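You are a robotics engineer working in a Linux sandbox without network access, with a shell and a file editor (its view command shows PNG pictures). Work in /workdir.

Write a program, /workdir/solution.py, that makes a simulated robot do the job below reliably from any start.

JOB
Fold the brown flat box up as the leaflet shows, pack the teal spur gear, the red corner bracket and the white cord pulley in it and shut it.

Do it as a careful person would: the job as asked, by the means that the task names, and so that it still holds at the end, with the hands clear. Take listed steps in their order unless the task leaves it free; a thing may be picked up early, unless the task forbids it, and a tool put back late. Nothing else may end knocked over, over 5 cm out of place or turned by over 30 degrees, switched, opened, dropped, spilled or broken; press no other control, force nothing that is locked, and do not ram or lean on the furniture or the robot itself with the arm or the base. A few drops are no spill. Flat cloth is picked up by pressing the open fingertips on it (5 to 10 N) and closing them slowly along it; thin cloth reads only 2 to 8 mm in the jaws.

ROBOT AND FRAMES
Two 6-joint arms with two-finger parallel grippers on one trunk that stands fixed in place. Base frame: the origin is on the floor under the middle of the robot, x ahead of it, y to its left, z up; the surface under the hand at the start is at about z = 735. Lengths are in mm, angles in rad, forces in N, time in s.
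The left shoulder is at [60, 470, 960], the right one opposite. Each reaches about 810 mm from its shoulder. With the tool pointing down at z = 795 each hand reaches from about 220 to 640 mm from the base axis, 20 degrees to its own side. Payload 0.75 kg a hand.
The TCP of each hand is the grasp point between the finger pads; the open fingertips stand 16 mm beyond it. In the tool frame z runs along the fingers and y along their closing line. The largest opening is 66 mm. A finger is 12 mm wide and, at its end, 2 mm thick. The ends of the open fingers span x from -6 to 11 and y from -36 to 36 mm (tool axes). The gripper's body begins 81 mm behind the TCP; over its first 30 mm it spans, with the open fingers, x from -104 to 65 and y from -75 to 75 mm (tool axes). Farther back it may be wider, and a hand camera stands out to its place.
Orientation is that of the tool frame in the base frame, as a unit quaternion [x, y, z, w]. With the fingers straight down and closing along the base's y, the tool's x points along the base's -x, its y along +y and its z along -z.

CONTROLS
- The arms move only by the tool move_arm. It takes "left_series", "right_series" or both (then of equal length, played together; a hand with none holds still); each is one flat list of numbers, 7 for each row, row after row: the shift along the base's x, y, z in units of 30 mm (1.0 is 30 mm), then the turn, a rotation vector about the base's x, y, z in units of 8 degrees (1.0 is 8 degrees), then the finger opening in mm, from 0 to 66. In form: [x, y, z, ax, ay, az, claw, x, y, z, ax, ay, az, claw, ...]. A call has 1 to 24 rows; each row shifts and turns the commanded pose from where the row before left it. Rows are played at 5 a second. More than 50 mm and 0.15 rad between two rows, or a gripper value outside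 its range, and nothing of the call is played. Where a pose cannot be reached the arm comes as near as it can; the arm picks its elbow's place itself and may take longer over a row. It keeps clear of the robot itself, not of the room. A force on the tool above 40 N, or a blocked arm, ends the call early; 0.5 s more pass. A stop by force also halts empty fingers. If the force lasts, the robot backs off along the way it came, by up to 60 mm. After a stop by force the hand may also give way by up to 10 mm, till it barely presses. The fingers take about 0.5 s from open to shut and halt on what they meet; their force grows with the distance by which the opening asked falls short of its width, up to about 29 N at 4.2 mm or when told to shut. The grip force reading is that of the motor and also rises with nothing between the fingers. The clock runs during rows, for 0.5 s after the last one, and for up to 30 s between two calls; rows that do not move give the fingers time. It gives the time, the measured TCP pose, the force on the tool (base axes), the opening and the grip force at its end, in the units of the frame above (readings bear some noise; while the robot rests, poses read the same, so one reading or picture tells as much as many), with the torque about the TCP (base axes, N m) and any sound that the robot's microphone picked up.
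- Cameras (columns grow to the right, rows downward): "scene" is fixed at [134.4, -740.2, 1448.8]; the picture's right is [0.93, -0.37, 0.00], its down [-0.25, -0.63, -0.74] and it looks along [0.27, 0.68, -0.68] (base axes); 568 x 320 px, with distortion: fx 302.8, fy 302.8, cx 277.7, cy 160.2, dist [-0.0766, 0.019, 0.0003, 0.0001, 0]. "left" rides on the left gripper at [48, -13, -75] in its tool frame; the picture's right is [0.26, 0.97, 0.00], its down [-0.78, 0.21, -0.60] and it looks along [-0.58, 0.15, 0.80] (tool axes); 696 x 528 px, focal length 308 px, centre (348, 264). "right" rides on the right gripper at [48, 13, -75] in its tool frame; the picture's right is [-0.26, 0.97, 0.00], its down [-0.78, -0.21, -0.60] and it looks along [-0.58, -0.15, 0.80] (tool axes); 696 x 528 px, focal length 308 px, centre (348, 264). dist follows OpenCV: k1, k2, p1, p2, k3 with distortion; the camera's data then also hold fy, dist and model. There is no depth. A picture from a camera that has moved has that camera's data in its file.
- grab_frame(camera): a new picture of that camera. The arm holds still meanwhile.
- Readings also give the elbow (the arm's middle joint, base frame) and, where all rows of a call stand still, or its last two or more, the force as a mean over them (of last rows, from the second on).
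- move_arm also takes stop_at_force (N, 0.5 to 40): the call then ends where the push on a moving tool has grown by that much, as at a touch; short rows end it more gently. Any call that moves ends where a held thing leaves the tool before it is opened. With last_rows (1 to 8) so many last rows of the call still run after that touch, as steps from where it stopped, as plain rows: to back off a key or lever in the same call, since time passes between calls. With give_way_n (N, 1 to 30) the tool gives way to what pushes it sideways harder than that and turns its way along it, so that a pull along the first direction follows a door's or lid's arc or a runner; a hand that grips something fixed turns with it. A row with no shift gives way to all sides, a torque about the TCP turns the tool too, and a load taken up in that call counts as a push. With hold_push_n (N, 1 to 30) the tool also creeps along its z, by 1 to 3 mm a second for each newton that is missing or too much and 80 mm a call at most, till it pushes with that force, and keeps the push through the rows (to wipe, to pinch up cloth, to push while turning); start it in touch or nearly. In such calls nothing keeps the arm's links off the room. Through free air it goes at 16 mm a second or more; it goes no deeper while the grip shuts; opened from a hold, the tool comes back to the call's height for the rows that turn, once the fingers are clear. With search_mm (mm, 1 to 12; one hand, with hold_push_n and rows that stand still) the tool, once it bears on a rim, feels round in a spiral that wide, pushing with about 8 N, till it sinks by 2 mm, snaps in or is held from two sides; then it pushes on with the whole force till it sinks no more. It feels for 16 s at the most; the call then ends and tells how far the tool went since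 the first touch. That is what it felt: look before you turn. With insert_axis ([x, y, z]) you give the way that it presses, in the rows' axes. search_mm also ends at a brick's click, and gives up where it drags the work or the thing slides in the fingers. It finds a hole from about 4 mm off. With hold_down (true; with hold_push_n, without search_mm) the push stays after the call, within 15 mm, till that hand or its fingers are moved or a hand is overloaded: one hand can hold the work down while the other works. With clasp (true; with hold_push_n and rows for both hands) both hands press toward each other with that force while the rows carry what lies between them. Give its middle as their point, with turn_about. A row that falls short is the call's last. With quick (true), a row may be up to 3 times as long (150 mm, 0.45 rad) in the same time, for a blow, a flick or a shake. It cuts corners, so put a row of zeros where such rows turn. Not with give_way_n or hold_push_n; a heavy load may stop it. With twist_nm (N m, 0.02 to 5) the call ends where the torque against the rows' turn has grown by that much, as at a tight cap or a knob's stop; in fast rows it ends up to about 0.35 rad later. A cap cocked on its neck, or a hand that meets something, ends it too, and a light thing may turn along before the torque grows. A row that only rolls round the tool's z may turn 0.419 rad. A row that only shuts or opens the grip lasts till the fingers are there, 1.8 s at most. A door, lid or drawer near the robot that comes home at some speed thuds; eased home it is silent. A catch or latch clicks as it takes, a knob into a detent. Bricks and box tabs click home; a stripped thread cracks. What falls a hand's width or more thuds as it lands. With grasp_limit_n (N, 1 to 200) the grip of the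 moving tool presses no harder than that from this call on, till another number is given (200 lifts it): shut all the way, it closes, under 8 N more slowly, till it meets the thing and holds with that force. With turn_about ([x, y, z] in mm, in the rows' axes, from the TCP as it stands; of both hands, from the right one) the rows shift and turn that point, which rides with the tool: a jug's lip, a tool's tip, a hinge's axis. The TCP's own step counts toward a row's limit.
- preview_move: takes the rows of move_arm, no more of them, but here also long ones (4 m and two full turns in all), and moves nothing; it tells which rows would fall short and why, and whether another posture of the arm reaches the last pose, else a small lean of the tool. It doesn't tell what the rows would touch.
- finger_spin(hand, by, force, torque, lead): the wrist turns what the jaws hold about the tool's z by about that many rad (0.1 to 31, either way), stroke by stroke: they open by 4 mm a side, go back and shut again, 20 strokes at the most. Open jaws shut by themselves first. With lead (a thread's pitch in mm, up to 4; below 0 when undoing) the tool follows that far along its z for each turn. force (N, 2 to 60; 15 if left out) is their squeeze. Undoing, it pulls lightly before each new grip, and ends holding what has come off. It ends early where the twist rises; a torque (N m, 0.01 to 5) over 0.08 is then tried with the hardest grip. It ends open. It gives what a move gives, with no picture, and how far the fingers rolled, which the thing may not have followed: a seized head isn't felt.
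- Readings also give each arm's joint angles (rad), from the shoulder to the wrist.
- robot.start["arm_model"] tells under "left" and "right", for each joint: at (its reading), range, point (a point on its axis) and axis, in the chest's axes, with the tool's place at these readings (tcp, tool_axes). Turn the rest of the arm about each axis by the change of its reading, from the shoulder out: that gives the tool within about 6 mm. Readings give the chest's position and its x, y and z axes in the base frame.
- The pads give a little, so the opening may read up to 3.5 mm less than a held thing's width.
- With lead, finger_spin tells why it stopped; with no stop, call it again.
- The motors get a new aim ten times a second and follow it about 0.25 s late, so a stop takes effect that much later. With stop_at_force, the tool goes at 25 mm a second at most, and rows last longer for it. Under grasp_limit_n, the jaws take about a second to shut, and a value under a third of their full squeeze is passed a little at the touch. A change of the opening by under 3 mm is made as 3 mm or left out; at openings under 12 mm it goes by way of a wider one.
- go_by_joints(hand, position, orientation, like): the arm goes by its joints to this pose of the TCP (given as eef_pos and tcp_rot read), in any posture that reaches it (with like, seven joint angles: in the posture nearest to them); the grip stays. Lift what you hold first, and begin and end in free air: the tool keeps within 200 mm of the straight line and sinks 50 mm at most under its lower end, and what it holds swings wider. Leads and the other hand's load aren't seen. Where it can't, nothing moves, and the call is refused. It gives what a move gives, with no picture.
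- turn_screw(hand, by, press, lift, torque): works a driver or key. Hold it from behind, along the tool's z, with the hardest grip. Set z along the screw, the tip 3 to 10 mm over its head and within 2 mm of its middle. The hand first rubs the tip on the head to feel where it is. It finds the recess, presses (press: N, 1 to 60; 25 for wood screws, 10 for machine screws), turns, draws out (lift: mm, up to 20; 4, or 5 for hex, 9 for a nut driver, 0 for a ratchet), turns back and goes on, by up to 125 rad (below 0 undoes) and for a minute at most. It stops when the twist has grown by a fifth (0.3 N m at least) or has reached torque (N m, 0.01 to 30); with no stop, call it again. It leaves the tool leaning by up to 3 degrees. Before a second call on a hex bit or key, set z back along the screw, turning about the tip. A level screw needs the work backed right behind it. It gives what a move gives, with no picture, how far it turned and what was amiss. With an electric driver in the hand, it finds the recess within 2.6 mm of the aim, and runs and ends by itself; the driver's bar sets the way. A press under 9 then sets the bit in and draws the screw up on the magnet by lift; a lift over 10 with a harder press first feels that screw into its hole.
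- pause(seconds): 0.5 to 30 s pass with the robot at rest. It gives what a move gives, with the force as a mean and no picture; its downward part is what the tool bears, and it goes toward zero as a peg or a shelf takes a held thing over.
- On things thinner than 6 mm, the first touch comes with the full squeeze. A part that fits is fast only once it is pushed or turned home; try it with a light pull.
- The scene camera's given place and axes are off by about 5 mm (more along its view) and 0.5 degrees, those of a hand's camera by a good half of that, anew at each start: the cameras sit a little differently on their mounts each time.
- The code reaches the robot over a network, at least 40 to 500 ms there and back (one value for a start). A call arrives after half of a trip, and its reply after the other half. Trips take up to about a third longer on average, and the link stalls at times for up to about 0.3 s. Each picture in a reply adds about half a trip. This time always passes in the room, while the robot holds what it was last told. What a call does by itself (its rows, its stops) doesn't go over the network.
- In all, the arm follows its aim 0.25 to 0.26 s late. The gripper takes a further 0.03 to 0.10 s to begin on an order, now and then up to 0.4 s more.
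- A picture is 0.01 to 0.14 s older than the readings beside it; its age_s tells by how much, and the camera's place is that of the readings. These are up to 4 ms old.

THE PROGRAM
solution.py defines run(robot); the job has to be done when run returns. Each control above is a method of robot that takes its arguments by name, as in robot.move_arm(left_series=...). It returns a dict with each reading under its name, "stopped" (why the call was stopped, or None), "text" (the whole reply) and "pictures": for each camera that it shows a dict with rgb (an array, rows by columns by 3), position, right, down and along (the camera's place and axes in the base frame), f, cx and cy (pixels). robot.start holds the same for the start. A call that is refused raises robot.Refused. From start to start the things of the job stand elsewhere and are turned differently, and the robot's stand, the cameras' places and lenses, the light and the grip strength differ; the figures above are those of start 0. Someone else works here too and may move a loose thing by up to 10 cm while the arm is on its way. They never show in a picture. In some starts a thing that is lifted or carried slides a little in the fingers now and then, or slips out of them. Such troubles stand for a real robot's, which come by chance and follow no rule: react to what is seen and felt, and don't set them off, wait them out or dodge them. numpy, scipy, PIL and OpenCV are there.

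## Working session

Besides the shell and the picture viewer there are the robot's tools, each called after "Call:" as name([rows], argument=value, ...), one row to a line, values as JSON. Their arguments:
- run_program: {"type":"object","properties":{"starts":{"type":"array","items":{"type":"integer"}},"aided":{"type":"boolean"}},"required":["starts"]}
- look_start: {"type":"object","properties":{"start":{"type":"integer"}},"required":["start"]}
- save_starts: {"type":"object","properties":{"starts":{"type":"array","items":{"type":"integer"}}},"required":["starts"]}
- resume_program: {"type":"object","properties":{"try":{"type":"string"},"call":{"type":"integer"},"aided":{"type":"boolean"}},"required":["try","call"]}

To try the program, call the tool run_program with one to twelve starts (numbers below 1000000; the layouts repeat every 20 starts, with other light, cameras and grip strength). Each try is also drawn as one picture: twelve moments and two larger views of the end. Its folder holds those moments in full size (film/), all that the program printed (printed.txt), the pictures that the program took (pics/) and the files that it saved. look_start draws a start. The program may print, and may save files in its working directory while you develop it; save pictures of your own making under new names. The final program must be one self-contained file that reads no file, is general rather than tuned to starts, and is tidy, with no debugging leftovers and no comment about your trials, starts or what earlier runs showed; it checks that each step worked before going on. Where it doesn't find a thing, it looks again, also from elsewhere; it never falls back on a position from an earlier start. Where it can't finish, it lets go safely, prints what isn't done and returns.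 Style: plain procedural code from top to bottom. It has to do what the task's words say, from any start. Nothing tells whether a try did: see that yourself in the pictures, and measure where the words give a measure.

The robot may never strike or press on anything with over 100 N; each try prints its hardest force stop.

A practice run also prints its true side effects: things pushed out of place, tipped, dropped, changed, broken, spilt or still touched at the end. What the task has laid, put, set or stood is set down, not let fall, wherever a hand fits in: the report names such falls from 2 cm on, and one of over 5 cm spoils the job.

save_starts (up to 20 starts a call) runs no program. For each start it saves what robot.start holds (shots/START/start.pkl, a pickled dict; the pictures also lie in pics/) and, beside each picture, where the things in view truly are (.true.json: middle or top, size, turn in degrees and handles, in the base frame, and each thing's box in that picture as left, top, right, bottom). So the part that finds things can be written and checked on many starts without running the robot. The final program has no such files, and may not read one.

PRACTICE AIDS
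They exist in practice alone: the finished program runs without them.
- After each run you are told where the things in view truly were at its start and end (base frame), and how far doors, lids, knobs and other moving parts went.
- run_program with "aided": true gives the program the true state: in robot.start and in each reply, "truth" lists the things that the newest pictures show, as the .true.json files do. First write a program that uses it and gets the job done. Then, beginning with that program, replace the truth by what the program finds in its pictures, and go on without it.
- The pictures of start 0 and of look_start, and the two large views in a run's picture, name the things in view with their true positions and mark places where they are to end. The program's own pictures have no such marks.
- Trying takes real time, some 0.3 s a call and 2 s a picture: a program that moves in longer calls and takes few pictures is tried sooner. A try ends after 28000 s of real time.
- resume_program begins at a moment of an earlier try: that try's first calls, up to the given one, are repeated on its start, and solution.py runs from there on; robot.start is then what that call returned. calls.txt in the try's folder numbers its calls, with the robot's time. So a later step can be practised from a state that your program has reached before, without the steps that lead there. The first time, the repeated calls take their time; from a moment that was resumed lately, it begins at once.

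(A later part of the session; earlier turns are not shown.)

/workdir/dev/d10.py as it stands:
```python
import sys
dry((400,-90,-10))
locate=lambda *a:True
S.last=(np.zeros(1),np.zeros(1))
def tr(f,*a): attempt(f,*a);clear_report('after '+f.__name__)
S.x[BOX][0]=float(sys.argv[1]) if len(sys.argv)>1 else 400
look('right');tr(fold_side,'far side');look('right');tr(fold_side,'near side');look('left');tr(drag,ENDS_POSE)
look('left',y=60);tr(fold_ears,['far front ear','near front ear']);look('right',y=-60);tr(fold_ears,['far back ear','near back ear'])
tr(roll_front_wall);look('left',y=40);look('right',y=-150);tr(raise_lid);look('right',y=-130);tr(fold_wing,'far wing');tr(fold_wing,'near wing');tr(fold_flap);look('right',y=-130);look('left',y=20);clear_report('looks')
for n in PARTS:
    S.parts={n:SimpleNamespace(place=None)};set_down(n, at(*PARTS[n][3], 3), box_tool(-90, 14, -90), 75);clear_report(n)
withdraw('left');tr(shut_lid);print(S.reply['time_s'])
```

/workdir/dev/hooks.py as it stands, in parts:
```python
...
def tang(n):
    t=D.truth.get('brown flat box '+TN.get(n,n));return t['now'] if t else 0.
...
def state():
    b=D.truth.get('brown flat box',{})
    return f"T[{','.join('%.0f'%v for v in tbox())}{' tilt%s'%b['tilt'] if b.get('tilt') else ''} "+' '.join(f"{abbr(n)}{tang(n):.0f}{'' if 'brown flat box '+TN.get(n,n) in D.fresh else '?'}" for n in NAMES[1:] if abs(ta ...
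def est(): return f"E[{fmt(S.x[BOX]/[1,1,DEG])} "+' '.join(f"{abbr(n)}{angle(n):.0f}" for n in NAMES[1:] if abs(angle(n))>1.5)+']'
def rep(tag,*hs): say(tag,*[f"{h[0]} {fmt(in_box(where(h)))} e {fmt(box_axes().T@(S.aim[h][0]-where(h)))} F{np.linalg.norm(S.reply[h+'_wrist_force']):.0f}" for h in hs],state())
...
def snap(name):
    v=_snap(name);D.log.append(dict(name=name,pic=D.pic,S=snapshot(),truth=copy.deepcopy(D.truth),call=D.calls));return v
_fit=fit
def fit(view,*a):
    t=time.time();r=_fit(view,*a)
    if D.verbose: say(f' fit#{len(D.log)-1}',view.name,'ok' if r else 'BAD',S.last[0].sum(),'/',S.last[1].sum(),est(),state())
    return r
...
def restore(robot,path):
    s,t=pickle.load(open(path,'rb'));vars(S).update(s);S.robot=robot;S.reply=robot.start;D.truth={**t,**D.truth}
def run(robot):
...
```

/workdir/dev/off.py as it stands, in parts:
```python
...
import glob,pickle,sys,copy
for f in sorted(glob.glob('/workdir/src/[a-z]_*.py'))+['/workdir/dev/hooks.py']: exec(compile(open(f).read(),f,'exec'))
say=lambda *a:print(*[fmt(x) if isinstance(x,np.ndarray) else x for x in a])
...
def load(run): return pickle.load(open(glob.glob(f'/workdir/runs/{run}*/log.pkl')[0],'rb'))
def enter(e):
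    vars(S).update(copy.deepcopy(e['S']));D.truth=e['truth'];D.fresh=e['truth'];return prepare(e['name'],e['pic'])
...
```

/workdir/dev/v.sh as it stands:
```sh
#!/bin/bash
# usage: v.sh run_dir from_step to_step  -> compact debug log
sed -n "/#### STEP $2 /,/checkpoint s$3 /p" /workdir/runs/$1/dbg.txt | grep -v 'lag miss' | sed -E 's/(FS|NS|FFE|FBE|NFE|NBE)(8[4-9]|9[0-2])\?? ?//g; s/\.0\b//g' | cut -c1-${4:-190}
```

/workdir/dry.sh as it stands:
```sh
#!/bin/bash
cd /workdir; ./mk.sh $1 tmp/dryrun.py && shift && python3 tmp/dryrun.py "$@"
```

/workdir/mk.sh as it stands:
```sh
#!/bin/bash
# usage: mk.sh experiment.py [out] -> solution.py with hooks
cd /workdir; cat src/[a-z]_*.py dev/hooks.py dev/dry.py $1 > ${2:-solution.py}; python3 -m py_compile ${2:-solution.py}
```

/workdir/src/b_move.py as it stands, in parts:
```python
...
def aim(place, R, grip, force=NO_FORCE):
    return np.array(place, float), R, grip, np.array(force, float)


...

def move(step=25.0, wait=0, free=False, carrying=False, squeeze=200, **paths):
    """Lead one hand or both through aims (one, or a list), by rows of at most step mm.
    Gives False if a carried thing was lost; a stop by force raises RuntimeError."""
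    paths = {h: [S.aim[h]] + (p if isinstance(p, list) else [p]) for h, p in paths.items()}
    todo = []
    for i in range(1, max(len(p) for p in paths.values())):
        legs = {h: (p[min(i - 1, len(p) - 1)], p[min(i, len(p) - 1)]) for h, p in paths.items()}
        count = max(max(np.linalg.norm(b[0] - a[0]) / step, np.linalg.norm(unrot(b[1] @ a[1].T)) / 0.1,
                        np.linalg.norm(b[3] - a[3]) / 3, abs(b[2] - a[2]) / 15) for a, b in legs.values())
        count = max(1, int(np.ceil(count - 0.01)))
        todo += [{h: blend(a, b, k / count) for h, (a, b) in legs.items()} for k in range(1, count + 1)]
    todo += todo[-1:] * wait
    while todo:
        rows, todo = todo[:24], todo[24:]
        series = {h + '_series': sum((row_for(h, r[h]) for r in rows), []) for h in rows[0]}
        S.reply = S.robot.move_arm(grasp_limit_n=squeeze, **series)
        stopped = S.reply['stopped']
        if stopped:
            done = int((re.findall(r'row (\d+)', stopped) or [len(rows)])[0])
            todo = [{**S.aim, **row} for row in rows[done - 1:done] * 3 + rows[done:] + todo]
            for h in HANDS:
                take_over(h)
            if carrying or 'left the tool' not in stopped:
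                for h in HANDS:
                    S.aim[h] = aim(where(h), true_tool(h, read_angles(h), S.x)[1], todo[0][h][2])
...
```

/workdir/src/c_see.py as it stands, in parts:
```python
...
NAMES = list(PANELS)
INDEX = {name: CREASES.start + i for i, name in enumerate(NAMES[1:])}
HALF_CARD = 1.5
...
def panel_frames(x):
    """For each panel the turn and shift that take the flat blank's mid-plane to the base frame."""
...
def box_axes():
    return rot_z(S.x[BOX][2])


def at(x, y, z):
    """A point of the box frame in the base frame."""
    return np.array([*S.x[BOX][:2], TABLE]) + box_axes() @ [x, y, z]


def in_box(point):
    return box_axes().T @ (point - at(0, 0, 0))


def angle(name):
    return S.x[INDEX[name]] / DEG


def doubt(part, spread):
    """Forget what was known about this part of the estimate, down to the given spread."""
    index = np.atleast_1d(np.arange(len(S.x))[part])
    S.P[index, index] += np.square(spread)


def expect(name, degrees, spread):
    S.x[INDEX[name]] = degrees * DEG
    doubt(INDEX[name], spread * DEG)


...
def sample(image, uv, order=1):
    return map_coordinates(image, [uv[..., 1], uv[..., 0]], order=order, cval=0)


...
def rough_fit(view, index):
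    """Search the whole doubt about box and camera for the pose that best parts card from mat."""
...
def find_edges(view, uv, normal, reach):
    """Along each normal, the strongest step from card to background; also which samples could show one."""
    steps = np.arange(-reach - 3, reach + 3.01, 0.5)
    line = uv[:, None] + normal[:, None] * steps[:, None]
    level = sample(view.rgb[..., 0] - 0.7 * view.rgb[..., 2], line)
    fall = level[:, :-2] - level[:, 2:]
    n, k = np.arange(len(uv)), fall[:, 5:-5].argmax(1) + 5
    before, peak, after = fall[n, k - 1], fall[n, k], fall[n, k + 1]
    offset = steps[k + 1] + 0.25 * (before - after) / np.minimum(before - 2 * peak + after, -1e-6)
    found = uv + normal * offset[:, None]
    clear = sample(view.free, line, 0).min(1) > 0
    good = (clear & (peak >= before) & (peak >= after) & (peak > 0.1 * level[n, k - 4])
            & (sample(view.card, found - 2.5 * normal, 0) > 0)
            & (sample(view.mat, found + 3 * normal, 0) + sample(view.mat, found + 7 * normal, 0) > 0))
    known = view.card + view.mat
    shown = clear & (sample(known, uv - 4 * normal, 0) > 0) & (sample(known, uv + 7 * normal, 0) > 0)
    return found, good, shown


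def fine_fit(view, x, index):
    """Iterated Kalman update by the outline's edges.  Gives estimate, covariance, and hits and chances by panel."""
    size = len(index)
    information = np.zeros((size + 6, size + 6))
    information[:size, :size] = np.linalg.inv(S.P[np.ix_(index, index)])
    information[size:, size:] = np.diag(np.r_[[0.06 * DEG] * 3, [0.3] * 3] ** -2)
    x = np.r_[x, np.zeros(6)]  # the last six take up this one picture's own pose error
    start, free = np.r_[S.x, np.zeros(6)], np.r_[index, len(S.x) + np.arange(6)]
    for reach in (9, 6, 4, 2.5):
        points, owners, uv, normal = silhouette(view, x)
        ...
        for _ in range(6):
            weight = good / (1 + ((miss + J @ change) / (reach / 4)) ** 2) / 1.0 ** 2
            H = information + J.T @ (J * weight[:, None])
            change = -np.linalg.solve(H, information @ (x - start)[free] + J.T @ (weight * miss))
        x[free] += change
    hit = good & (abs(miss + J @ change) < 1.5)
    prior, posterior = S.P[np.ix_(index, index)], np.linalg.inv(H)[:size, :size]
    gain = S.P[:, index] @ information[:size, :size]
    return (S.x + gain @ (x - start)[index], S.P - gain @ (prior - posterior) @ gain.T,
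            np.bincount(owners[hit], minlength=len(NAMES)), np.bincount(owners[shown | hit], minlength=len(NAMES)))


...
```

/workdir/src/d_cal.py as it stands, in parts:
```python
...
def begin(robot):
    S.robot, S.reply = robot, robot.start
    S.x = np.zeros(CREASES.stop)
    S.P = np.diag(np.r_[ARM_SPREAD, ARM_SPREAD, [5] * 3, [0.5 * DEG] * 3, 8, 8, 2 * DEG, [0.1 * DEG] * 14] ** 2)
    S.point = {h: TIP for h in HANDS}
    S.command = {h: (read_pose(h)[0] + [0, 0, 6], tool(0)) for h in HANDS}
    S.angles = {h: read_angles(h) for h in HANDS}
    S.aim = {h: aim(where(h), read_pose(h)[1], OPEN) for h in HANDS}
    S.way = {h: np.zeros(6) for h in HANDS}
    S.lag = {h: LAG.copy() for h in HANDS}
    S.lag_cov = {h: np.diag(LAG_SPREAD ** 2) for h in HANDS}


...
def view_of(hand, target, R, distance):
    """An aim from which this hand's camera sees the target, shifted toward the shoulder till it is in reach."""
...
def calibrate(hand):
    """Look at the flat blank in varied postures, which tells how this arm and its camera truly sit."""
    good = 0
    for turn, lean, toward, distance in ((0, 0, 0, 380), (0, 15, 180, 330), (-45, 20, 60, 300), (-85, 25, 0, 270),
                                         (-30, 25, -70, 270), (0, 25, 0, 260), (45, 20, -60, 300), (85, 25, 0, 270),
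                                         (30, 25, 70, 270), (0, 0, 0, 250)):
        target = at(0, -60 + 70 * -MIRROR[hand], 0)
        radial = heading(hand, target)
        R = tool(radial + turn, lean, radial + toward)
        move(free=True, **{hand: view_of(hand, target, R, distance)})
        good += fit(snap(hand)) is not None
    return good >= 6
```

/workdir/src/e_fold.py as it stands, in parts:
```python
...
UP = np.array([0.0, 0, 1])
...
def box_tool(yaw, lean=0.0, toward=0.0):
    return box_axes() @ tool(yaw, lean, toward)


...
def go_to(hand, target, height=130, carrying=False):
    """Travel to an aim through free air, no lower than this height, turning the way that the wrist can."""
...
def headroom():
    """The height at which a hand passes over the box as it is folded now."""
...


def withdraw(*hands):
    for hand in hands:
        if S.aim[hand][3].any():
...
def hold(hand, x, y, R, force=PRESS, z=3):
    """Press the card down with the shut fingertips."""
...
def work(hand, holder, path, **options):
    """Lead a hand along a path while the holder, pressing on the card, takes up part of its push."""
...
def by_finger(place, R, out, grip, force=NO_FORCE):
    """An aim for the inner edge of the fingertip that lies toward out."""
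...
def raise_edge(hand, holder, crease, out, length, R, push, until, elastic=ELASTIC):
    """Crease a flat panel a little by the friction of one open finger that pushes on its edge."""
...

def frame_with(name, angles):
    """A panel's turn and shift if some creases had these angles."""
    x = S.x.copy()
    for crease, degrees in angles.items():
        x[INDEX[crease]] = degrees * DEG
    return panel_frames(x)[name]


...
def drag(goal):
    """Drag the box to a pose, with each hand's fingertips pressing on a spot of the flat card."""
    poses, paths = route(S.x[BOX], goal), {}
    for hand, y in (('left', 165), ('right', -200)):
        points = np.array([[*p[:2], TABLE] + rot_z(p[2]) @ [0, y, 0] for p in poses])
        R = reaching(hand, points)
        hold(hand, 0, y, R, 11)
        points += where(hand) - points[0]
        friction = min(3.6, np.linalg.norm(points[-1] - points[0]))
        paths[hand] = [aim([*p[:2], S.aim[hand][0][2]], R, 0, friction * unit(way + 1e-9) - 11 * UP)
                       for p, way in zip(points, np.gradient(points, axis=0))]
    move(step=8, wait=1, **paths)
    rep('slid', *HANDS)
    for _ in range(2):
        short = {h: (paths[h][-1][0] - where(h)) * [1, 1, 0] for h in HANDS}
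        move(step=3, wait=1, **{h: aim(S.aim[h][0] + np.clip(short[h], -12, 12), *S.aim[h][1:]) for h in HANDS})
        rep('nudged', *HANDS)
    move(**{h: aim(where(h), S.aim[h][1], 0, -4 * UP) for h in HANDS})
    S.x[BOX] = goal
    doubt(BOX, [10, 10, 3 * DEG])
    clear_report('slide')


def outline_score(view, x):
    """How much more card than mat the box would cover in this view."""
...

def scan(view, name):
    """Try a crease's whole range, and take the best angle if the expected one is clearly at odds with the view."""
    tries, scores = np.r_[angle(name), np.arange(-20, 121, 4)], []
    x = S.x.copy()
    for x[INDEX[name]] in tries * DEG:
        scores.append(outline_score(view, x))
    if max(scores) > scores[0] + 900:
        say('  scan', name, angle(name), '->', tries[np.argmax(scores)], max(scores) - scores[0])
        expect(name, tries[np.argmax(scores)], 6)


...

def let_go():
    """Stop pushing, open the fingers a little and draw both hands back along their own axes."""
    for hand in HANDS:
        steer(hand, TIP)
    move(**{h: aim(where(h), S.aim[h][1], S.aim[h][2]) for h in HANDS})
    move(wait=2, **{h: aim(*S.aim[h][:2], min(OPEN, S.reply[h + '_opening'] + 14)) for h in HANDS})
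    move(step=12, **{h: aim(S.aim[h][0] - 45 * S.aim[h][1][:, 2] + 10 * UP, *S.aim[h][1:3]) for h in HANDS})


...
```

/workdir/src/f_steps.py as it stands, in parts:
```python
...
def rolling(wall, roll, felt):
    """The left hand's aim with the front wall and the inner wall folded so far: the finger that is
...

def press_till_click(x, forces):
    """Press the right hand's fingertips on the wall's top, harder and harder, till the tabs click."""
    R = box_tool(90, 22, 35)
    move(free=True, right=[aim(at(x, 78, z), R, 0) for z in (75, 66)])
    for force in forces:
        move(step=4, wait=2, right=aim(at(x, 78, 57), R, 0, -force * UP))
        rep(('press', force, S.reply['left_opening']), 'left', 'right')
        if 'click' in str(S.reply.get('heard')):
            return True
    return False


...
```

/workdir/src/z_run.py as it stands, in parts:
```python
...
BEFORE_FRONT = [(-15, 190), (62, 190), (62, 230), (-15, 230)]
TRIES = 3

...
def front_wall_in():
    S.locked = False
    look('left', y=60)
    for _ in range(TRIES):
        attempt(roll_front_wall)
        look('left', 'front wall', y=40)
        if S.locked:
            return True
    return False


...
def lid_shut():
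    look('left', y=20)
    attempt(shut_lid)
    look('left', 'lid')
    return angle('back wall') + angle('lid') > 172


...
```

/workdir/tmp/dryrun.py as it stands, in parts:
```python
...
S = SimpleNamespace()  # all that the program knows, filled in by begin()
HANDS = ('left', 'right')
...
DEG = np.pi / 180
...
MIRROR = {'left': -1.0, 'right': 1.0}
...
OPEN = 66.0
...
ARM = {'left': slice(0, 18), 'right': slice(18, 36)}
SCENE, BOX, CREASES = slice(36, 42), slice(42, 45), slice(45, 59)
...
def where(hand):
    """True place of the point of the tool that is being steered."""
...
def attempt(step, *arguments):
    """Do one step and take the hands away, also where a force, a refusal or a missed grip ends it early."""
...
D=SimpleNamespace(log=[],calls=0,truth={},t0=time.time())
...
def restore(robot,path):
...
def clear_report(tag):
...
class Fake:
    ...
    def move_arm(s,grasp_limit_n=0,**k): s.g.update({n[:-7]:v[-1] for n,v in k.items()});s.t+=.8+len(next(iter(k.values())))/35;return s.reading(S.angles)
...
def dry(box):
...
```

View /workdir/tmp/s.png

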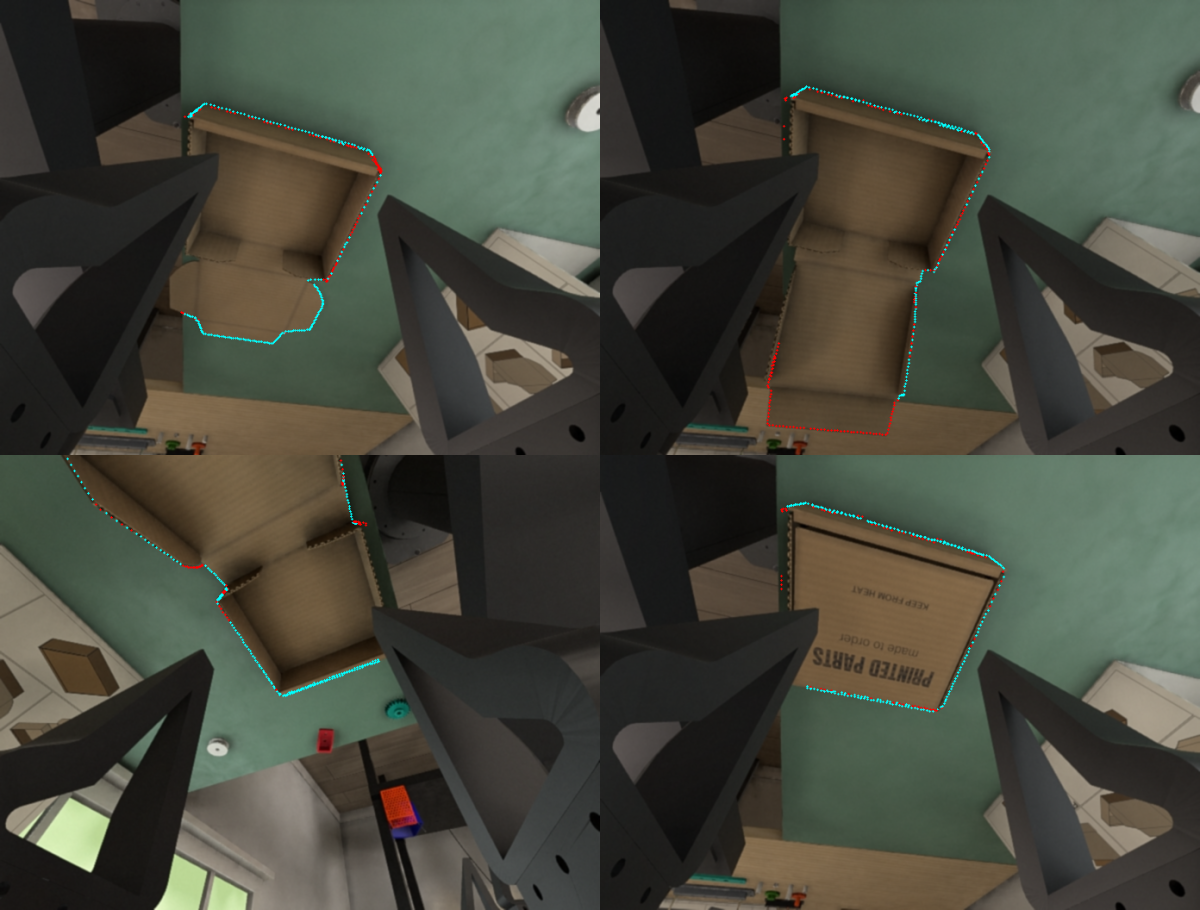

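```bash
cd /workdir; dev/v.sh 045_start8 6 6 150 | grep -v 'take over' | sed 's/FW90 WT90 IW89//; s/FW90 WT90 IW90//'; dev/v.sh 045_start8 3 3 170; dev/v.sh 045_start8 9 9 175| sed 's/FW90 WT90 IW89//; s/FW97 NW9[67]//' | grep -v 'take over'
```

```text
#### STEP 6 raise the lid t 723.5 real 757
look right True 228 268 E[360.7,-11.4,-0.4 NS82 NFE83 ] T[363,-9,-1 FW90? WT90 IW89?]
land r 0.3,-312.8,6.8 e -0.3,-1.4,-1.8 F10 l -1.7,9.7,2.8 e 1.7,0.3,0.8 F22 T[363,-9,-1 ]
raised r -2.2,-265.9,131.8 e 2.2,-7.1,-2 F4 l -1.6,9.8,2.8 e 1.6,0.2,0.8 F23 T[363,-9,-1  L11?]
set r -1.2,-321.1,135.7 e 1.2,-1.1,-1 F9 l -1.6,9.6,2.7 e 1.6,0.4,0.9 F23 T[363,-9,-1  L11?]
under r 10.5,-324.5,39.1 e -10.5,25.8,1.9 F21 l -0.5,11.9,2.7 e 0.5,-1.9,1 F26 T[364,-7,-1  L2]
('pinched', 0) r -2.7,-285.3,126.1 e 2.7,0.7,0.4 F5 l -0.4,11.7,2.7 e 0.4,-1.7,1 F25 T[364,-7,-1  L2?]
TROUBLE raise_lid () the flap is not between the fingers T[364,-7,-1  L2?]
look right True 209 266 E[361.7,-6,0.4 NS82 NFE82 FW89 WT91 IW90] T[364,-3,-1 FW90? WT90 IW89? L2]
land r -0.6,-310.3,6.9 e 0.6,-3.8,-2.1 F7 l -0.2,8,2.9 e 0.2,2,0.8 F19 T[364,-2,-1 ]
raised r 1.2,-271.2,131.4 e -1.2,-1.8,-1.7 F6 l -0.2,8,2.9 e 0.2,2,0.8 F20 T[364,-2,-1  L27 FL3]
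set r 1.3,-320.5,135.7 e -1.3,-1.6,-1.4 F10 l -0.2,8.1,2.9 e 0.2,1.9,0.8 F20 T[364,-2,-1  L27?]
under r -0.5,-299.2,44 e 0.5,0.5,-3 F4 l -0.2,8,2.9 e 0.2,2,0.8 F19 T[364,-2,-1  L8]
('pinched', 1.9) r 0.2,-285,125.9 e -0.2,0.4,0.7 F5 l -0.3,8,2.9 e 0.3,2,0.8 F19 T[364,-2,-1  BW13? L24]
('lid', 39) r 1.2,-243.1,179.1 e -1.2,-1.4,-0.2 F9 l -0.3,7.7,2.9 e 0.3,2.3,0.8 F20 T[364,-3,-1  BW33 L24?]
('lid', 56) r 1.1,-185.8,217.7 e -1.1,0.1,-0.3 F10 l -0.7,7.6,2.9 e 0.7,2.4,0.8 F17 T[364,-3,-1  BW49 L24?]
('lid', 90) r 4.2,-49.8,238.6 e -4.2,1.8,-2.7 F16 l -0.8,7.5,2.9 e 0.8,2.5,0.8 F18 T[364,-3,-1  BW83 L24?]
up r 4,-48.6,238.8 e -4,0.6,-2.9 F13 l -0.9,7.6,2.9 e 0.9,2.4,0.8 F18 T[364,-3,-1  BW85 L24?]
rest r -19.5,-233.3,236.5 e 0.5,-0.5,1.5 F7 l -0.7,7.5,2.8 e 0.7,2.5,0.9 F19 T[364,-3,-1  BW37 L24?]
CL raise lid
  scan back wall 38 -> 32 11708
look right True 282 304 E[361.5,-3.1,-0.1 NS82 NFE82 FW89 WT91 IW90 BW34 L12] T[363,-3,-1  BW37 L10]
#### RESULT 6 True E[361.5,-3.1,-0.1 NS82 NFE82 FW89 WT91 IW90 BW34 L12] T[363,-3,-1  BW37 L10]
== checkpoint s6 call 368
#### STEP 3 lay it where both hands reach its ends t 320.9 real 304
in way ['red corner bracket'] brac 291.9,160.1 2 T[291, 161, 743] | gear 293,236 1 T[293, 238, 743] | pull 663.5,177.4 1 T[663, 177, 743]
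('down', 'red corner bracket', 14) l -161.4,233.5,2.8 e 0.9,-2.6,1.2 F3 T[409,-92,-10 FFE-11 FBE-10? NFE-7 NBE-6]
('gripped', 55.1) l -161.1,232.8,2.7 e 0.6,-1.8,1.3 F4 T[409,-92,-10 FFE-11 FBE-10? NFE-7 NBE-6]
spot red corner bracket 455,255,735
('set', 'red corner bracket', True, 55.1) l -21.7,351.1,2.9 e 3.4,-1,1.1 F10 T[409,-92,-10 FFE-11 FBE-10? NFE-7 NBE-6]
in way [] brac 451.7,258.2 4 T[450, 258, 743] | gear 293.1,235.7 1 T[293, 238, 743] | pull 663.4,177.7 2 T[663, 177, 743]
look left True 241 268 E[411,-93.4,-10.3 NS82 FFE-11 FBE-10 NFE-6 NBE-7] T[409,-92,-10 FFE-11 FBE-10? NFE-7 NBE-6]
slid l -94.3,230.9,2.9 e 1.4,0.2,0.1 F12 r -21,-131.4,5.5 e -6.7,4.6,-2.5 F23 T[374,-24,-2 FFE-10 FBE-10 NFE-7 NBE-6]
nudged l -94.2,232.1,3 e 2.6,-0.8,-0 F17 r -21.7,-130.4,5.5 e -12.8,8.2,-2.5 F20 T[374,-23,-2 FFE-10 FBE-10 NFE-7 NBE-6]
nudged l -94.1,232.3,2.8 e 3.7,-1.9,0.2 F27 r -22.2,-130.1,5.5 e -18.2,11.4,-2.5 F17 T[373,-22,-2 FFE-10 FBE-10 NFE-7 NBE-6]
CL slide
look left True 214 238 E[374.4,-23.1,-1.8 NS82 FFE-11 FBE-10 NFE-6 NBE-7] T[373,-22,-2 FFE-10 FBE-10 NFE-7 NBE-6]
slid l -17.2,172.7,3.2 e -0.8,-0.6,-0.2 F13 r -7.1,-193.6,5.3 e -1.6,0.1,-2.3 F25 T[363,-15,0 FFE-10 FBE-10 NFE-7 NBE-6]
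nudged l -17.3,172.7,3.1 e -1.6,-1.3,-0.1 F11 r -7,-193.4,5.3 e -3.2,-0,-2.3 F17 T[363,-14,0 FFE-10 FBE-10 NFE-7 NBE-6]
nudged l -17.6,173.5,3.4 e -2.1,-2.8,-0.4 F12 r -7.4,-193.1,5.6 e -4.4,-0.4,-2.6 F10 T[363,-14,0 FFE-10 FBE-10 NFE-7 NBE-6]
CL slide
look left True 201 226 E[363.7,-14.2,-0.1 NS82 FFE-11 FBE-10 NFE-6 NBE-7] T[362,-13,0 FFE-10 FBE-10 NFE-7 NBE-6]
#### RESULT 3 True E[363.7,-14.2,-0.1 NS82 FFE-11 FBE-10 NFE-6 NBE-7] T[362,-13,0 FFE-10 FBE-10 NFE-7 NBE-6]
== checkpoint s3 call 221
#### STEP 9 shut the lid t 1247 real 1264
look left False 213 372 E[367.2,-9.8,0.3 NS82 NFE83 FW89 WT95 IW90 BW34 L13 FW95 NW91 FL54] T[369,-10,-1  BW36? L10  FL56]
look left False 212 326 E[367.2,-9.8,0.3 NS82 NFE83 FW89 WT95 IW90 BW34 L13 FW95 NW91 FL54] T[369,-10,-1  BW36? L10  FL56]
look right True 208 274 E[368.4,-9.3,0.1 NS82 NFE83 FW89 WT96 IW90 BW34 L13 FW95 NW91 FL54] T[369,-10,-1 FW90? WT90 IW89? BW36 L10  FL56]
behind r 1.3,-308.2,67.7 e -1.3,1.6,0.7 F6 l 1.1,77.3,55.2 e -1.1,2.7,2.4 F20 T[369,-9,-1  BW36? L10  FL56]
upright r -1.2,-86.4,74.6 e 1.2,-0.7,0 F10 l 0.9,77.3,54.9 e -0.9,2.7,2.7 F18 T[370,-8,0  BW90 L25  FL56?]
tipped r -1.3,-72.2,65.3 e 1.3,-0.6,0.7 F10 l 0.9,77.3,54.9 e -0.9,2.7,2.7 F16 T[370,-8,0  BW90 L44 ? FL57]
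tipped r 1.6,-68.7,51.1 e -1.6,5.2,4.4 F15 l 0.9,77.3,54.9 e -0.9,2.7,2.7 F18 T[370,-8,0  BW90 L62 ? FL57]
eased r -0.3,-71,48.2 e 1.9,2.3,2.9 F7 l 0.9,77.3,54.9 e -0.9,2.7,2.7 F18 T[370,-8,0  BW90 L63 ? FL57]
off r -0.8,-71.6,47.6 e 2.4,2.9,3.5 F7 l 1.3,138.1,78.4 e -1.3,1.9,-0.7 F8 T[370,-7,0  BW90 L63 ? FL57]
above r -1.3,-72,47.1 e 2.9,3.3,4.1 F5 l -1.4,52.7,153.1 e 1.4,2.7,-1.4 F4 T[370,-7,0 FW90? WT90 IW89 BW90 L64  FL57]
taken r -2.1,-73,44.8 e 3.7,4.3,6.4 F3 l 1.3,65.2,102.9 e -1.3,-0.3,0.7 F12 T[370,-7,0  BW90 L69 ? FL57]
braced r 0.3,-68,68.7 e -0.3,-1,0.3 F10 l 1.4,65.4,103 e -1.4,-0.5,0.6 F11 T[370,-7,0  BW90 L69 ? FL57]
('flap', 81, 37.6) r 0.9,-67.6,68.8 e -0.9,-1.5,0.3 F9 l 0.4,61.4,97.4 e -0.4,0.1,2.7 F10 T[369,-7,0  BW90 L71 ? FL84]
('flap', 97, 32.7) r 0.1,-67.6,68.4 e -0.1,-1.5,0.6 F9 l -1.2,56.1,97.9 e 1.2,2.4,0.7 F9 T[368,-5,1  BW88 L72 ? FL105]
('flap', 106, 30) r -0,-67.6,68.3 e 0,-1.5,0.7 F8 l -1.5,53.6,99.7 e 1.5,3.1,-1.5 F8 T[368,-4,1  BW86 L74 ? FL114]
in r -0.1,-66.9,68.5 e 0.1,-2.1,0.6 F7 l -1.6,59.6,69.7 e 1.6,2.9,-2.2 F5 T[368,-4,0  BW87 L84 ? FL118]
freed r -2.3,-64.9,69.2 e 2.3,-4.2,-0.2 F4 l -1.5,80.7,67.3 e 1.5,2,-0.3 F11 T[367,3,0  BW87 L83 ? FL92]
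('pressed', 1) r -2.3,-64.6,69.4 e 2.3,-4.5,-0.3 F4 l -0.5,85.3,47.7 e 0.5,0.6,-0.2 F8 T[368,4,0  BW88 L92 ? FL87]
('pressed', 3) r -2.3,-64.5,69.5 e 2.3,-4.6,-0.4 F4 l -0.2,86.1,45.9 e 0.2,-0.2,1.6 F6 T[368,4,0  BW88 L93 ? FL87]
CL shut
look left True 227 316 E[367,2.2,0.5 NS82 NFE83 NBE81 FW90 WT97 IW91 BW88 L91 FW95 NW91 FL90] T[368,4,0  BW88? L93  FL86]
#### RESULT 9 True E[367,2.2,0.5 NS82 NFE83 NBE81 FW90 WT97 IW91 BW88 L91 FW95 NW91 FL90] T[368,4,0  BW88 L93 FW97? NW96 FL86]
== checkpoint s9 call 549
```

```bash
cd /workdir; python3 - <<'EOF'
import re
def sub(f,a,b):
    s=open(f).read(); assert s.count(a)==1,(f,a,s.count(a)); open(f,'w').write(s.replace(a,b))
f='src/c_see.py'
sub(f,"""    known = view.card + view.mat
    shown = clear & (sample(known, uv - 4 * normal, 0) > 0) & (sample(known, uv + 7 * normal, 0) > 0)
""","""    shown = (clear & (sample(view.card + view.mat, uv - 4 * normal, 0) > 0)
             & (sum(sample(view.mat, uv + far * normal, 0) for far in (7, 20, 40)) > 0))
""")
sub(f,"Gives estimate, covariance, and hits and chances by panel.","Gives estimate, covariance, and the share of edges met.")
sub(f,"""    return (S.x + gain @ (x - start)[index], S.P - gain @ (prior - posterior) @ gain.T,
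            np.bincount(owners[hit], minlength=len(NAMES)), np.bincount(owners[shown | hit], minlength=len(NAMES)))
""","""    return (S.x + gain @ (x - start)[index], S.P - gain @ (prior - posterior) @ gain.T,
            hit.sum() / max(60, (shown | hit).sum()))
""")
s=open(f).read();s=s[:s.index('def fit(view')]+'''def fit(view, least=0.7):
    """Improve the estimate by one view, if that share of the box's outline is found in it.  Gives the share."""
    index = np.r_[SCENE if view.name == 'scene' else ARM[view.name], BOX, CREASES]
    x, P, share = fine_fit(view, rough_fit(view, index), index)
    if share >= least:
        S.x, S.P = x, (P + P.T) / 2
    return share
''';open(f,'w').write(s)
sub('src/d_cal.py',"good += fit(snap(hand)) is not None","good += fit(snap(hand)) >= 0.7")
f='src/e_fold.py'
s=open(f).read()
a,b=s.index('def scan('),s.index('def let_go')
s=s[:a]+'''def states_of(name):
    """The angles that a crease, and those that fold with it, may be left at."""
    if name == 'front wall':
        return [dict(zip((name, 'wall top', 'inner wall'), angles)) for angles in
                ((0, 0, 0), (0, 9, 9), (50, 12, 8), (52, 28, 30), (52, 41, 69), (52, 58, 50), (90, 90, 90))]
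    if name == 'back wall':
        return [{name: wall, 'lid': lid} for wall in range(0, 91, 6) for lid in (0, 8, 16, 30, 50, 70, 90)]
    return [{name: degrees} for degrees in range(-20, 121, 4)]


def scan(view, name):
    """Take the state of a crease that suits the view best, if the expected one is clearly at odds with it."""
    score, best = max(((outline_score(view, folded(angles)), angles) for angles in states_of(name)), key=lambda s: s[0])
    if score > outline_score(view, S.x) + 900:
        say('  scan', angle(name), '->', best, score - outline_score(view, S.x))
        for crease, degrees in best.items():
            expect(crease, degrees, 6)


def locate(view, creases):
    """Fit the box, and these creases' angles, to a view: where it should be, or else round about."""
    x, P, best = S.x.copy(), S.P.copy(), (0.6, None, None)
    around = [(70 * np.cos(a), 70 * np.sin(a), 25) for a in np.arange(6) * np.pi / 3]
    for dx, dy, spread in [(0, 0, 4), (0, 0, 25)] + around:
        S.x, S.P = x.copy(), P.copy()
        S.x[BOX] += [dx, dy, 0]
        doubt(BOX, [spread, spread, spread * DEG / 4])
        unsure = S.P.copy()
        if creases and fit(view, 0.3) >= 0.3:
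            S.x, S.P = np.r_[x[:BOX.start], S.x[BOX], x[CREASES]], unsure
            for name in creases:
                scan(view, name)
        share = fit(view, 0)
        S.last = share if best[1] is None else max(share, best[0])
        if share > best[0]:
            best = (share, S.x, S.P)
        if best[0] > (0.78 if spread < 25 else 0.68):
            break
    S.x, S.P = (x, P) if best[1] is None else best[1:]
    return best[1] is not None


def look(hand, *creases, y=0):
    """Find the box anew from above one of its ends; failing that, from elsewhere."""
    for viewer, yaw in ((hand, 90), (hand, 50), (HANDS[hand == 'left'], 80), (hand, 70)):
        height = headroom() if viewer == 'right' else 130
        target = view_of(viewer, at(0, y, 20), box_tool(yaw * MIRROR[viewer]), max(310, height + 150))
        go_to(viewer, target, height)
        found = locate(snap(viewer), creases)
        say('look', viewer, found, round(100 * S.last), est(), state())
        withdraw(viewer)
        if found:
            return
    raise LookupError('the box is not to be found')


'''+s[b:]
open(f,'w').write(s)
sub(f,'''def frame_with(name, angles):
    """A panel's turn and shift if some creases had these angles."""
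    x = S.x.copy()
    for crease, degrees in angles.items():
        x[INDEX[crease]] = degrees * DEG
    return panel_frames(x)[name]
''','''def folded(angles):
    """The estimate as it would be if some creases had these angles."""
    x = S.x.copy()
    for crease, degrees in angles.items():
        x[INDEX[crease]] = degrees * DEG
    return x


def frame_with(name, angles):
    return panel_frames(folded(angles))[name]
''')
sub(f,'''    for _ in range(2):
        short = {h: (paths[h][-1][0] - where(h)) * [1, 1, 0] for h in HANDS}
        move(step=3, wait=1, **{h: aim(S.aim[h][0] + np.clip(short[h], -12, 12), *S.aim[h][1:]) for h in HANDS})
        rep('nudged', *HANDS)
''','')
sub('dev/hooks.py',"""'ok' if r else 'BAD',S.last[0].sum(),'/',S.last[1].sum(),""","round(r,2)*100,")
f='src/b_move.py'
sub(f,"def move(step=25.0, wait=0, free=False, carrying=False, squeeze=200, **paths):","def move(step=25.0, wait=0, free=False, carrying=False, **paths):")
sub(f,"S.robot.move_arm(grasp_limit_n=squeeze, **series)\n","S.robot.move_arm(**series)\n        S.clicked |= 'click' in str(S.reply.get('heard'))\n")
sub('src/d_cal.py',"    S.robot, S.reply = robot, robot.start\n","    S.robot, S.reply, S.clicked = robot, robot.start, False\n")
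sub('dev/hooks.py',"vars(S).update(s);","vars(S).update(s);S.clicked=False;")
f='src/f_steps.py'
s=open(f).read();s=s[:s.index('def press_till_click')]+'''def backing(wall, push=0.0):
    """The left hand's aim with its lower finger against the front wall and the other one over the inner wall."""
    turn, shift = frame_with('front wall', {'front wall': wall})
    return by_finger(turn @ [45, 124, -HALF_CARD] + shift, box_tool(0, 40, -90), box_axes()[:, 1], OPEN, push * turn[:, 2])


def get_under_inner_wall():
    """Crease the inner wall till it stands off the mat, and push the left fingers under it.  Gives the felt height."""
    out = box_axes()[:, 1]
    for _ in range(3):
        felt = raise_edge('left', 'right', at(0, 143, HALF_CARD), out, 54.5, box_tool(0, 5, -90), 12, 48, 38)
        rep('lifted', 'left')
        R = box_tool(0, 24, -90)
        go_to('left', aim(at(45, 208, 12) + felt, R, 0), 40)
        move(step=4, left=aim(at(45, 208, 1) + felt, R, 0))
        work('left', 'right', [rolling(0, r, felt) for r in range(10, 46, 5)], step=8)
        rep('first leg', 'left', 'right')
        if (where('left') - S.aim['left'][0]) @ out > -3:
            return felt
        work('left', 'right', [aim(where('left') + 20 * UP, R, 0)])
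    raise RuntimeError('the inner wall does not come off the mat')


def lock_inner_wall(felt):
    """Squeeze the inner wall upright with the left hand and press its tabs into their slots with the right one.
    The squeeze is eased by turns, as the pads would hold the wall up."""
    R, pressing = S.aim['left'][1], box_tool(90, 22, 35)
    move(wait=4, left=aim(at(45, 83, 9) + felt, R, 0))
    rep(('shut', S.reply['left_opening']), 'left')
    if not 5 < S.reply['left_opening'] < 16:
        raise RuntimeError('the front wall is not between the fingers')
    S.x[BOX][:2] += box_axes()[:2, 1] * (in_box(where('left'))[1] - 83)
    pinch, top = at(45, 83, 9) + felt, at(-62, 78, 57)
    move(left=aim(pinch, R, 0), right=aim(*S.aim['right'][:3]))
    move(right=[aim(at(-10, -85, 75), S.aim['right'][1], 0), aim(at(-62, -85, 85), pressing, 0)])
    move(free=True, right=[aim(top + z * UP, pressing, 0) for z in (18, 9)])
    move(step=4, right=[aim(top, pressing, 0, -force * UP) for force in (0, 8)])
    for force, grip in ((force, grip) for force in (20, 20, 23, 25, 27) for grip in (0, 14)):
        move(wait=3, left=aim(pinch, R, grip), right=aim(top, pressing, 0, -force * UP))
        rep(('press', force, S.reply['left_opening']), 'left', 'right')
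        if S.clicked:
            break
    move(right=aim(top, pressing, 0, -3 * UP))
    move(wait=3, left=aim(at(45, 81, 9) + felt, R, 40))
    rep('open', 'left', 'right')
    move(left=[aim(at(*p), R, 40) for p in ((58, 83, 22), (82, 83, 72), (90, 200, 120))])
    withdraw('left')
    if S.clicked:
        move(wait=8, right=aim(top, pressing, 0, -21 * UP))
        rep('home', 'right')
        for name in ('front wall', 'wall top', 'inner wall'):
            expect(name, 90, 2)


def roll_front_wall():
    """Fold the front wall up and roll the inner wall in over the ears, going on from how far they are folded."""
    hold('right', 0, -44, box_tool(0, 30, 90))
    wall, roll = angle('front wall'), angle('wall top') + angle('inner wall')
    S.clicked, felt = False, np.zeros(3)
    if wall < 25:
        wall, felt = 0, get_under_inner_wall()
    else:
        place, R, grip, _ = backing(wall) if roll > 75 else rolling(wall, roll, felt)
        go_to('left', aim(place + 45 * box_axes()[:, 1], R, grip))
    if wall and roll > 75:
        legs = [[backing(w, push) for w, push in np.linspace((wall, 0), (90, 5), 8)]
                + [rolling(90, r, felt) for r in range(115, 156, 5)]]
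    else:
        legs = [[rolling(w, 45, felt) for w in np.linspace(wall + 5, 90, 18)],
                [rolling(90, r, felt) for r in range(50, 81, 5)], [rolling(90, r, felt) for r in range(85, 156, 5)]]
    for leg in legs:
        work('left', 'right', leg, step=8)
        rep(('leg', S.reply['left_opening']), 'left', 'right')
    for name, degrees in states_of('front wall')[4].items():
        expect(name, degrees, 5)
    lock_inner_wall(felt)
    clear_report('front wall')
''';open(f,'w').write(s)
f='src/z_run.py'
sub(f,'''    S.locked = False
''','')
sub(f,"        if S.locked:\n","        if angle('front wall') > 80 and angle('wall top') > 72:\n")
sub(f,"look('left', 'lid')","look('left', 'back wall')")
sub(f,"TRIES = 3","TRIES = 4")
sub('dev/d10.py',"S.last=(np.zeros(1),np.zeros(1))","S.last=0")
EOF
cat > dev/x13.py <<'EOF'
exec(open('dev/off.py').read())
say=lambda *a:None
rng=np.random.default_rng(1)
L=load('045_start8')
import time
for i,cr in ((30,()),(36,('far side',)),(47,()),(54,('front wall',)),(57,('back wall',)),(61,()),(63,()),(82,('back wall',))):
    v=enter(L[i]);ok=locate(v,cr);ref=S.x.copy();out=[f"{i} {v.name} {ok} {S.last:.2f} |"]
    for k in range(4):
        v=enter(L[i]);a=rng.uniform(0,6.28);d=(25,50,80,100)[k];S.x[BOX]=ref[BOX]+[d*np.cos(a),d*np.sin(a),rng.normal()*6*DEG];t=time.time()
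        ok=locate(v,cr);out.append(f"{ok} {S.last:.2f} err {np.linalg.norm((S.x-ref)[BOX][:2]):.0f} c{abs(S.x-ref)[CREASES].max()/DEG:.0f} {time.time()-t:.0f}s;")
    print(*out)
for run,i in (('045_start0',-1),('045_start6',-4),('045_start6',-1)):
    L=load(run)
    for j in range(len(L)-8,len(L)):
        if L[j]['call']>(287 if run[-1]=='0' else 300) and L[j]['call']<(300 if run[-1]=='0' else 400):
            v=enter(L[j]);print(run,j,locate(v,('front wall',)),round(S.last,2),est()[:22],[round(angle(n)) for n in ('front wall','wall top','inner wall')],state()[:14],[tang(n) for n in ('front wall','wall top','inner wall')])
EOF
python3 dev/x13.py
```

```text
30 left True 0.98 | True 0.98 err 0 c0 1s; True 0.98 err 0 c0 1s; True 0.98 err 0 c0 1s; True 0.98 err 0 c0 1s;
36 left True 0.95 | True 0.95 err 0 c0 1s; True 0.95 err 0 c0 1s; True 0.95 err 0 c0 1s; True 0.95 err 0 c0 1s;
47 left True 0.90 | True 0.89 err 0 c0 1s; True 0.90 err 0 c0 0s; True 0.89 err 0 c0 0s; True 0.90 err 0 c0 0s;
54 left True 0.75 | True 0.76 err 0 c0 1s; True 0.74 err 0 c0 2s; True 0.73 err 0 c4 2s; True 0.73 err 0 c4 2s;
57 right True 0.92 | True 0.93 err 0 c0 1s; True 0.83 err 2 c2 1s; True 0.92 err 0 c0 1s; True 0.92 err 0 c0 2s;
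61 left True 0.67 | True 0.67 err 0 c0 5s; True 0.70 err 1 c0 2s; True 0.67 err 0 c0 3s; True 0.67 err 0 c0 3s;
63 right True 0.76 | True 0.75 err 0 c0 1s; True 0.76 err 0 c0 1s; True 0.76 err 0 c0 1s; True 0.77 err 0 c0 1s;
82 left True 0.73 | True 0.72 err 0 c0 1s; True 0.73 err 0 c0 1s; True 0.74 err 0 c0 2s; True 0.73 err 0 c0 2s;
045_start0 49 True 0.7 E[369.1,-9.6,1.1 FS85  [53, 37, 69] T[370,-8,1 FS8 [51.9, 40.7, 68.8]
045_start6 54 True 0.9 E[366.2,-18.2,-0.9 FS8 [0, 0, 0] T[367,-24,-1 F [0.1, 0.4, 0.5]
045_start6 55 True 0.82 E[365.4,-18.0,-0.9 FS8 [0, 1, 0] T[367,-24,-1 F [0.1, 0.4, 0.5]
045_start6 56 True 0.86 E[366.6,-17.5,-1.2 FS8 [-1, 1, 1] T[367,-24,-1 F [0.1, 0.4, 0.5]
045_start6 57 True 0.89 E[365.8,-18.4,-0.8 FS8 [0, 0, 1] T[367,-24,-1 F [0.1, 0.4, 0.5]
045_start6 54 True 0.9 E[366.2,-18.2,-0.9 FS8 [0, 0, 0] T[367,-24,-1 F [0.1, 0.4, 0.5]
045_start6 55 True 0.82 E[365.4,-18.0,-0.9 FS8 [0, 1, 0] T[367,-24,-1 F [0.1, 0.4, 0.5]
045_start6 56 True 0.86 E[366.6,-17.5,-1.2 FS8 [-1, 1, 1] T[367,-24,-1 F [0.1, 0.4, 0.5]
045_start6 57 True 0.89 E[365.8,-18.4,-0.8 FS8 [0, 0, 1] T[367,-24,-1 F [0.1, 0.4, 0.5]
```

```bash
cd /workdir; sed -n '288,292p' runs/045_start0/calls.txt; cat > dev/d12.py <<'EOF'
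dry((362,-15,0))
for n in NAMES[1:7]: expect(n,88,0)
attempt(roll_front_wall);clear_report('after')
for st in (2,3,4,5):
    for n,a in states_of('front wall')[st].items(): expect(n,a,0)
    attempt(roll_front_wall);clear_report('after')
EOF
./dry.sh dev/d12.py; cat > dev/e12.py <<'EOF'
def main(robot):
    restore(robot,'/workdir/runs/045_start0/cp_s4.pkl');D.verbose=False
    look('left','front wall',y=60);attempt(roll_front_wall);look('left','front wall',y=40)
EOF
./mk.sh dev/e12.py
```

```text
288 691.2 s move_arm
289 696.0 s move_arm
290 699.6 s move_arm
291 699.9 s grab_frame
292 704.8 s move_arm
CL front wall hands=19(lrail/rail)
CL after
CL front wall card=11(lrail/IW) hands=19(lrail/rail)
CL after
CL front wall card=5(lcam/IW) hands=19(lrail/rail)
CL after
CL front wall hands=19(lrail/rail)
CL after
CL front wall hands=19(lrail/rail)
CL after
```

Call:
resume_program(try="045_start0", call=289, aided=true)

```text
start 0: the program ran to its end; ended at 784 s after 34 calls; force stops 0; side effects: none; picture: runs/049_start0/film.png
truly, at the start (base frame, mm): brown flat box middle [399.0, -103.0, 736.0], turned -178.0 degrees; teal spur gear middle [566.0, 233.0, 743.0], turned -23.0 degrees; brown flat box inside top [399.0, -104.0, 738.0], turned -178.0 degrees; red corner bracket middle [398.0, 203.0, 743.0], turned -174.0 degrees; white cord pulley middle [473.0, 208.0, 743.0], turned -98.0 degrees; brown flat box right front ear middle [277.0, 6.0, 736.0], turned to -0.0 degrees (shut 90.0, open 0.0); brown flat box right side middle [281.0, -107.0, 736.0], turned to 0.0 degrees (shut 90.0, open 0.0); brown flat box front wall middle [395.0, 11.0, 736.0], turned to -0.0 degrees (shut 90.0, open 0.0); brown flat box inner wall middle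 [392.0, 70.0, 736.0], turned to -0.0 degrees (shut 90.0, open 0.0); brown flat box wall top middle [393.0, 40.0, 736.0], turned to -0.0 degrees (shut 90.0, open 0.0); brown flat box right back ear middle [285.0, -219.0, 736.0], turned to 0.0 degrees (shut 90.0, open 0.0); brown flat box back wall middle [403.0, -216.0, 736.0], turned to -0.0 degrees (shut 90.0, open 0.0); brown flat box left front ear middle [513.0, 14.0, 736.0], turned to -0.0 degrees (shut 90.0, open 0.0); brown flat box left side middle [517.0, -98.0, 736.0], turned to 0.0 degrees (shut 90.0, open 0.0); brown flat box left back ear middle [521.0, -211.0, 736.0], turned to 0.0 degrees (shut 90.0, open 0.0); brown flat box right lid wing middle [299.0, -331.0, 736.0], turned to 0.0 degrees (shut 90.0, open 0.0)
truly, at the end (base frame, mm): brown flat box middle [389.0, 44.0, 737.0], turned -169.0 degrees; teal spur gear middle [566.0, 233.0, 743.0], turned -23.0 degrees; brown flat box inside top [390.0, 43.0, 738.0], turned -169.0 degrees; white cord pulley middle [473.0, 208.0, 743.0], turned -98.0 degrees; brown flat box wall top middle [367.0, 162.0, 782.0], turned to 38.5 degrees (shut 90.0, open 0.0); brown flat box right lid wing middle [325.0, -196.0, 737.0], turned to 1.4 degrees (shut 90.0, open 0.0); brown flat box inner wall middle [372.0, 138.0, 794.0], turned to 69.7 degrees (shut 90.0, open 0.0); brown flat box right front ear middle [309.0, 116.0, 766.0], turned to 87.1 degrees (shut 90.0, open 0.0); brown flat box front wall middle [370.0, 146.0, 757.0], turned to 51.9 degrees (shut 90.0, open 0.0); brown flat box lid flap middle [449.0, -275.0, 737.0], turned to 0.1 degrees (shut 90.0, open 0.0); brown flat box lid middle [430.0, -173.0, 736.0], turned to 0.3 degrees (shut 90.0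, open 0.0); brown flat box left front ear middle [437.0, 140.0, 765.0], turned to 87.2 degrees (shut 90.0, open 0.0); brown flat box right back ear middle [341.0, -51.0, 767.0], turned to 86.3 degrees (shut 90.0, open 0.0); brown flat box right side middle [296.0, 27.0, 763.0], turned to 83.0 degrees (shut 90.0, open 0.0); brown flat box back wall middle [410.0, -67.0, 737.0], turned to -0.4 degrees (shut 90.0, open 0.0); brown flat box left lid wing middle [537.0, -156.0, 737.0], turned to 0.1 degrees (shut 90.0, open 0.0)
truly, parts that move: brown flat box right front ear turns from 90 (shut) to 0 (open) degrees: -0 at the start, -0 to 89.9 on the way, 87.1 at the end; brown flat box right side turns from 90 (shut) to 0 (open) degrees: 0 at the start, 0 to 88.3 on the way, 83 at the end; brown flat box front wall turns from 90 (shut) to 0 (open) degrees: -0 at the start, -0 to 90.3 on the way, 51.9 at the end; brown flat box inner wall turns from 90 (shut) to 0 (open) degrees: -0 at the start, -0 to 116.8 on the way, 69.7 at the end; brown flat box wall top turns from 90 (shut) to 0 (open) degrees: -0 at the start, -0 to 73.7 on the way, 38.5 at the end; brown flat box right back ear turns from 90 (shut) to 0 (open) degrees: 0 at the start, 0 to 86.9 on the way, 86.3 at the end; brown flat box back wall turns from 90 (shut) to 0 (open) degrees: -0 at the start, -0.4 to 0.3 on the way, -0.4 at the end; brown flat box left front ear turns from 90 (shut) to 0 (open) degrees: -0 at the start, -0 to 87.2 on the way, 87.2 at the end
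```

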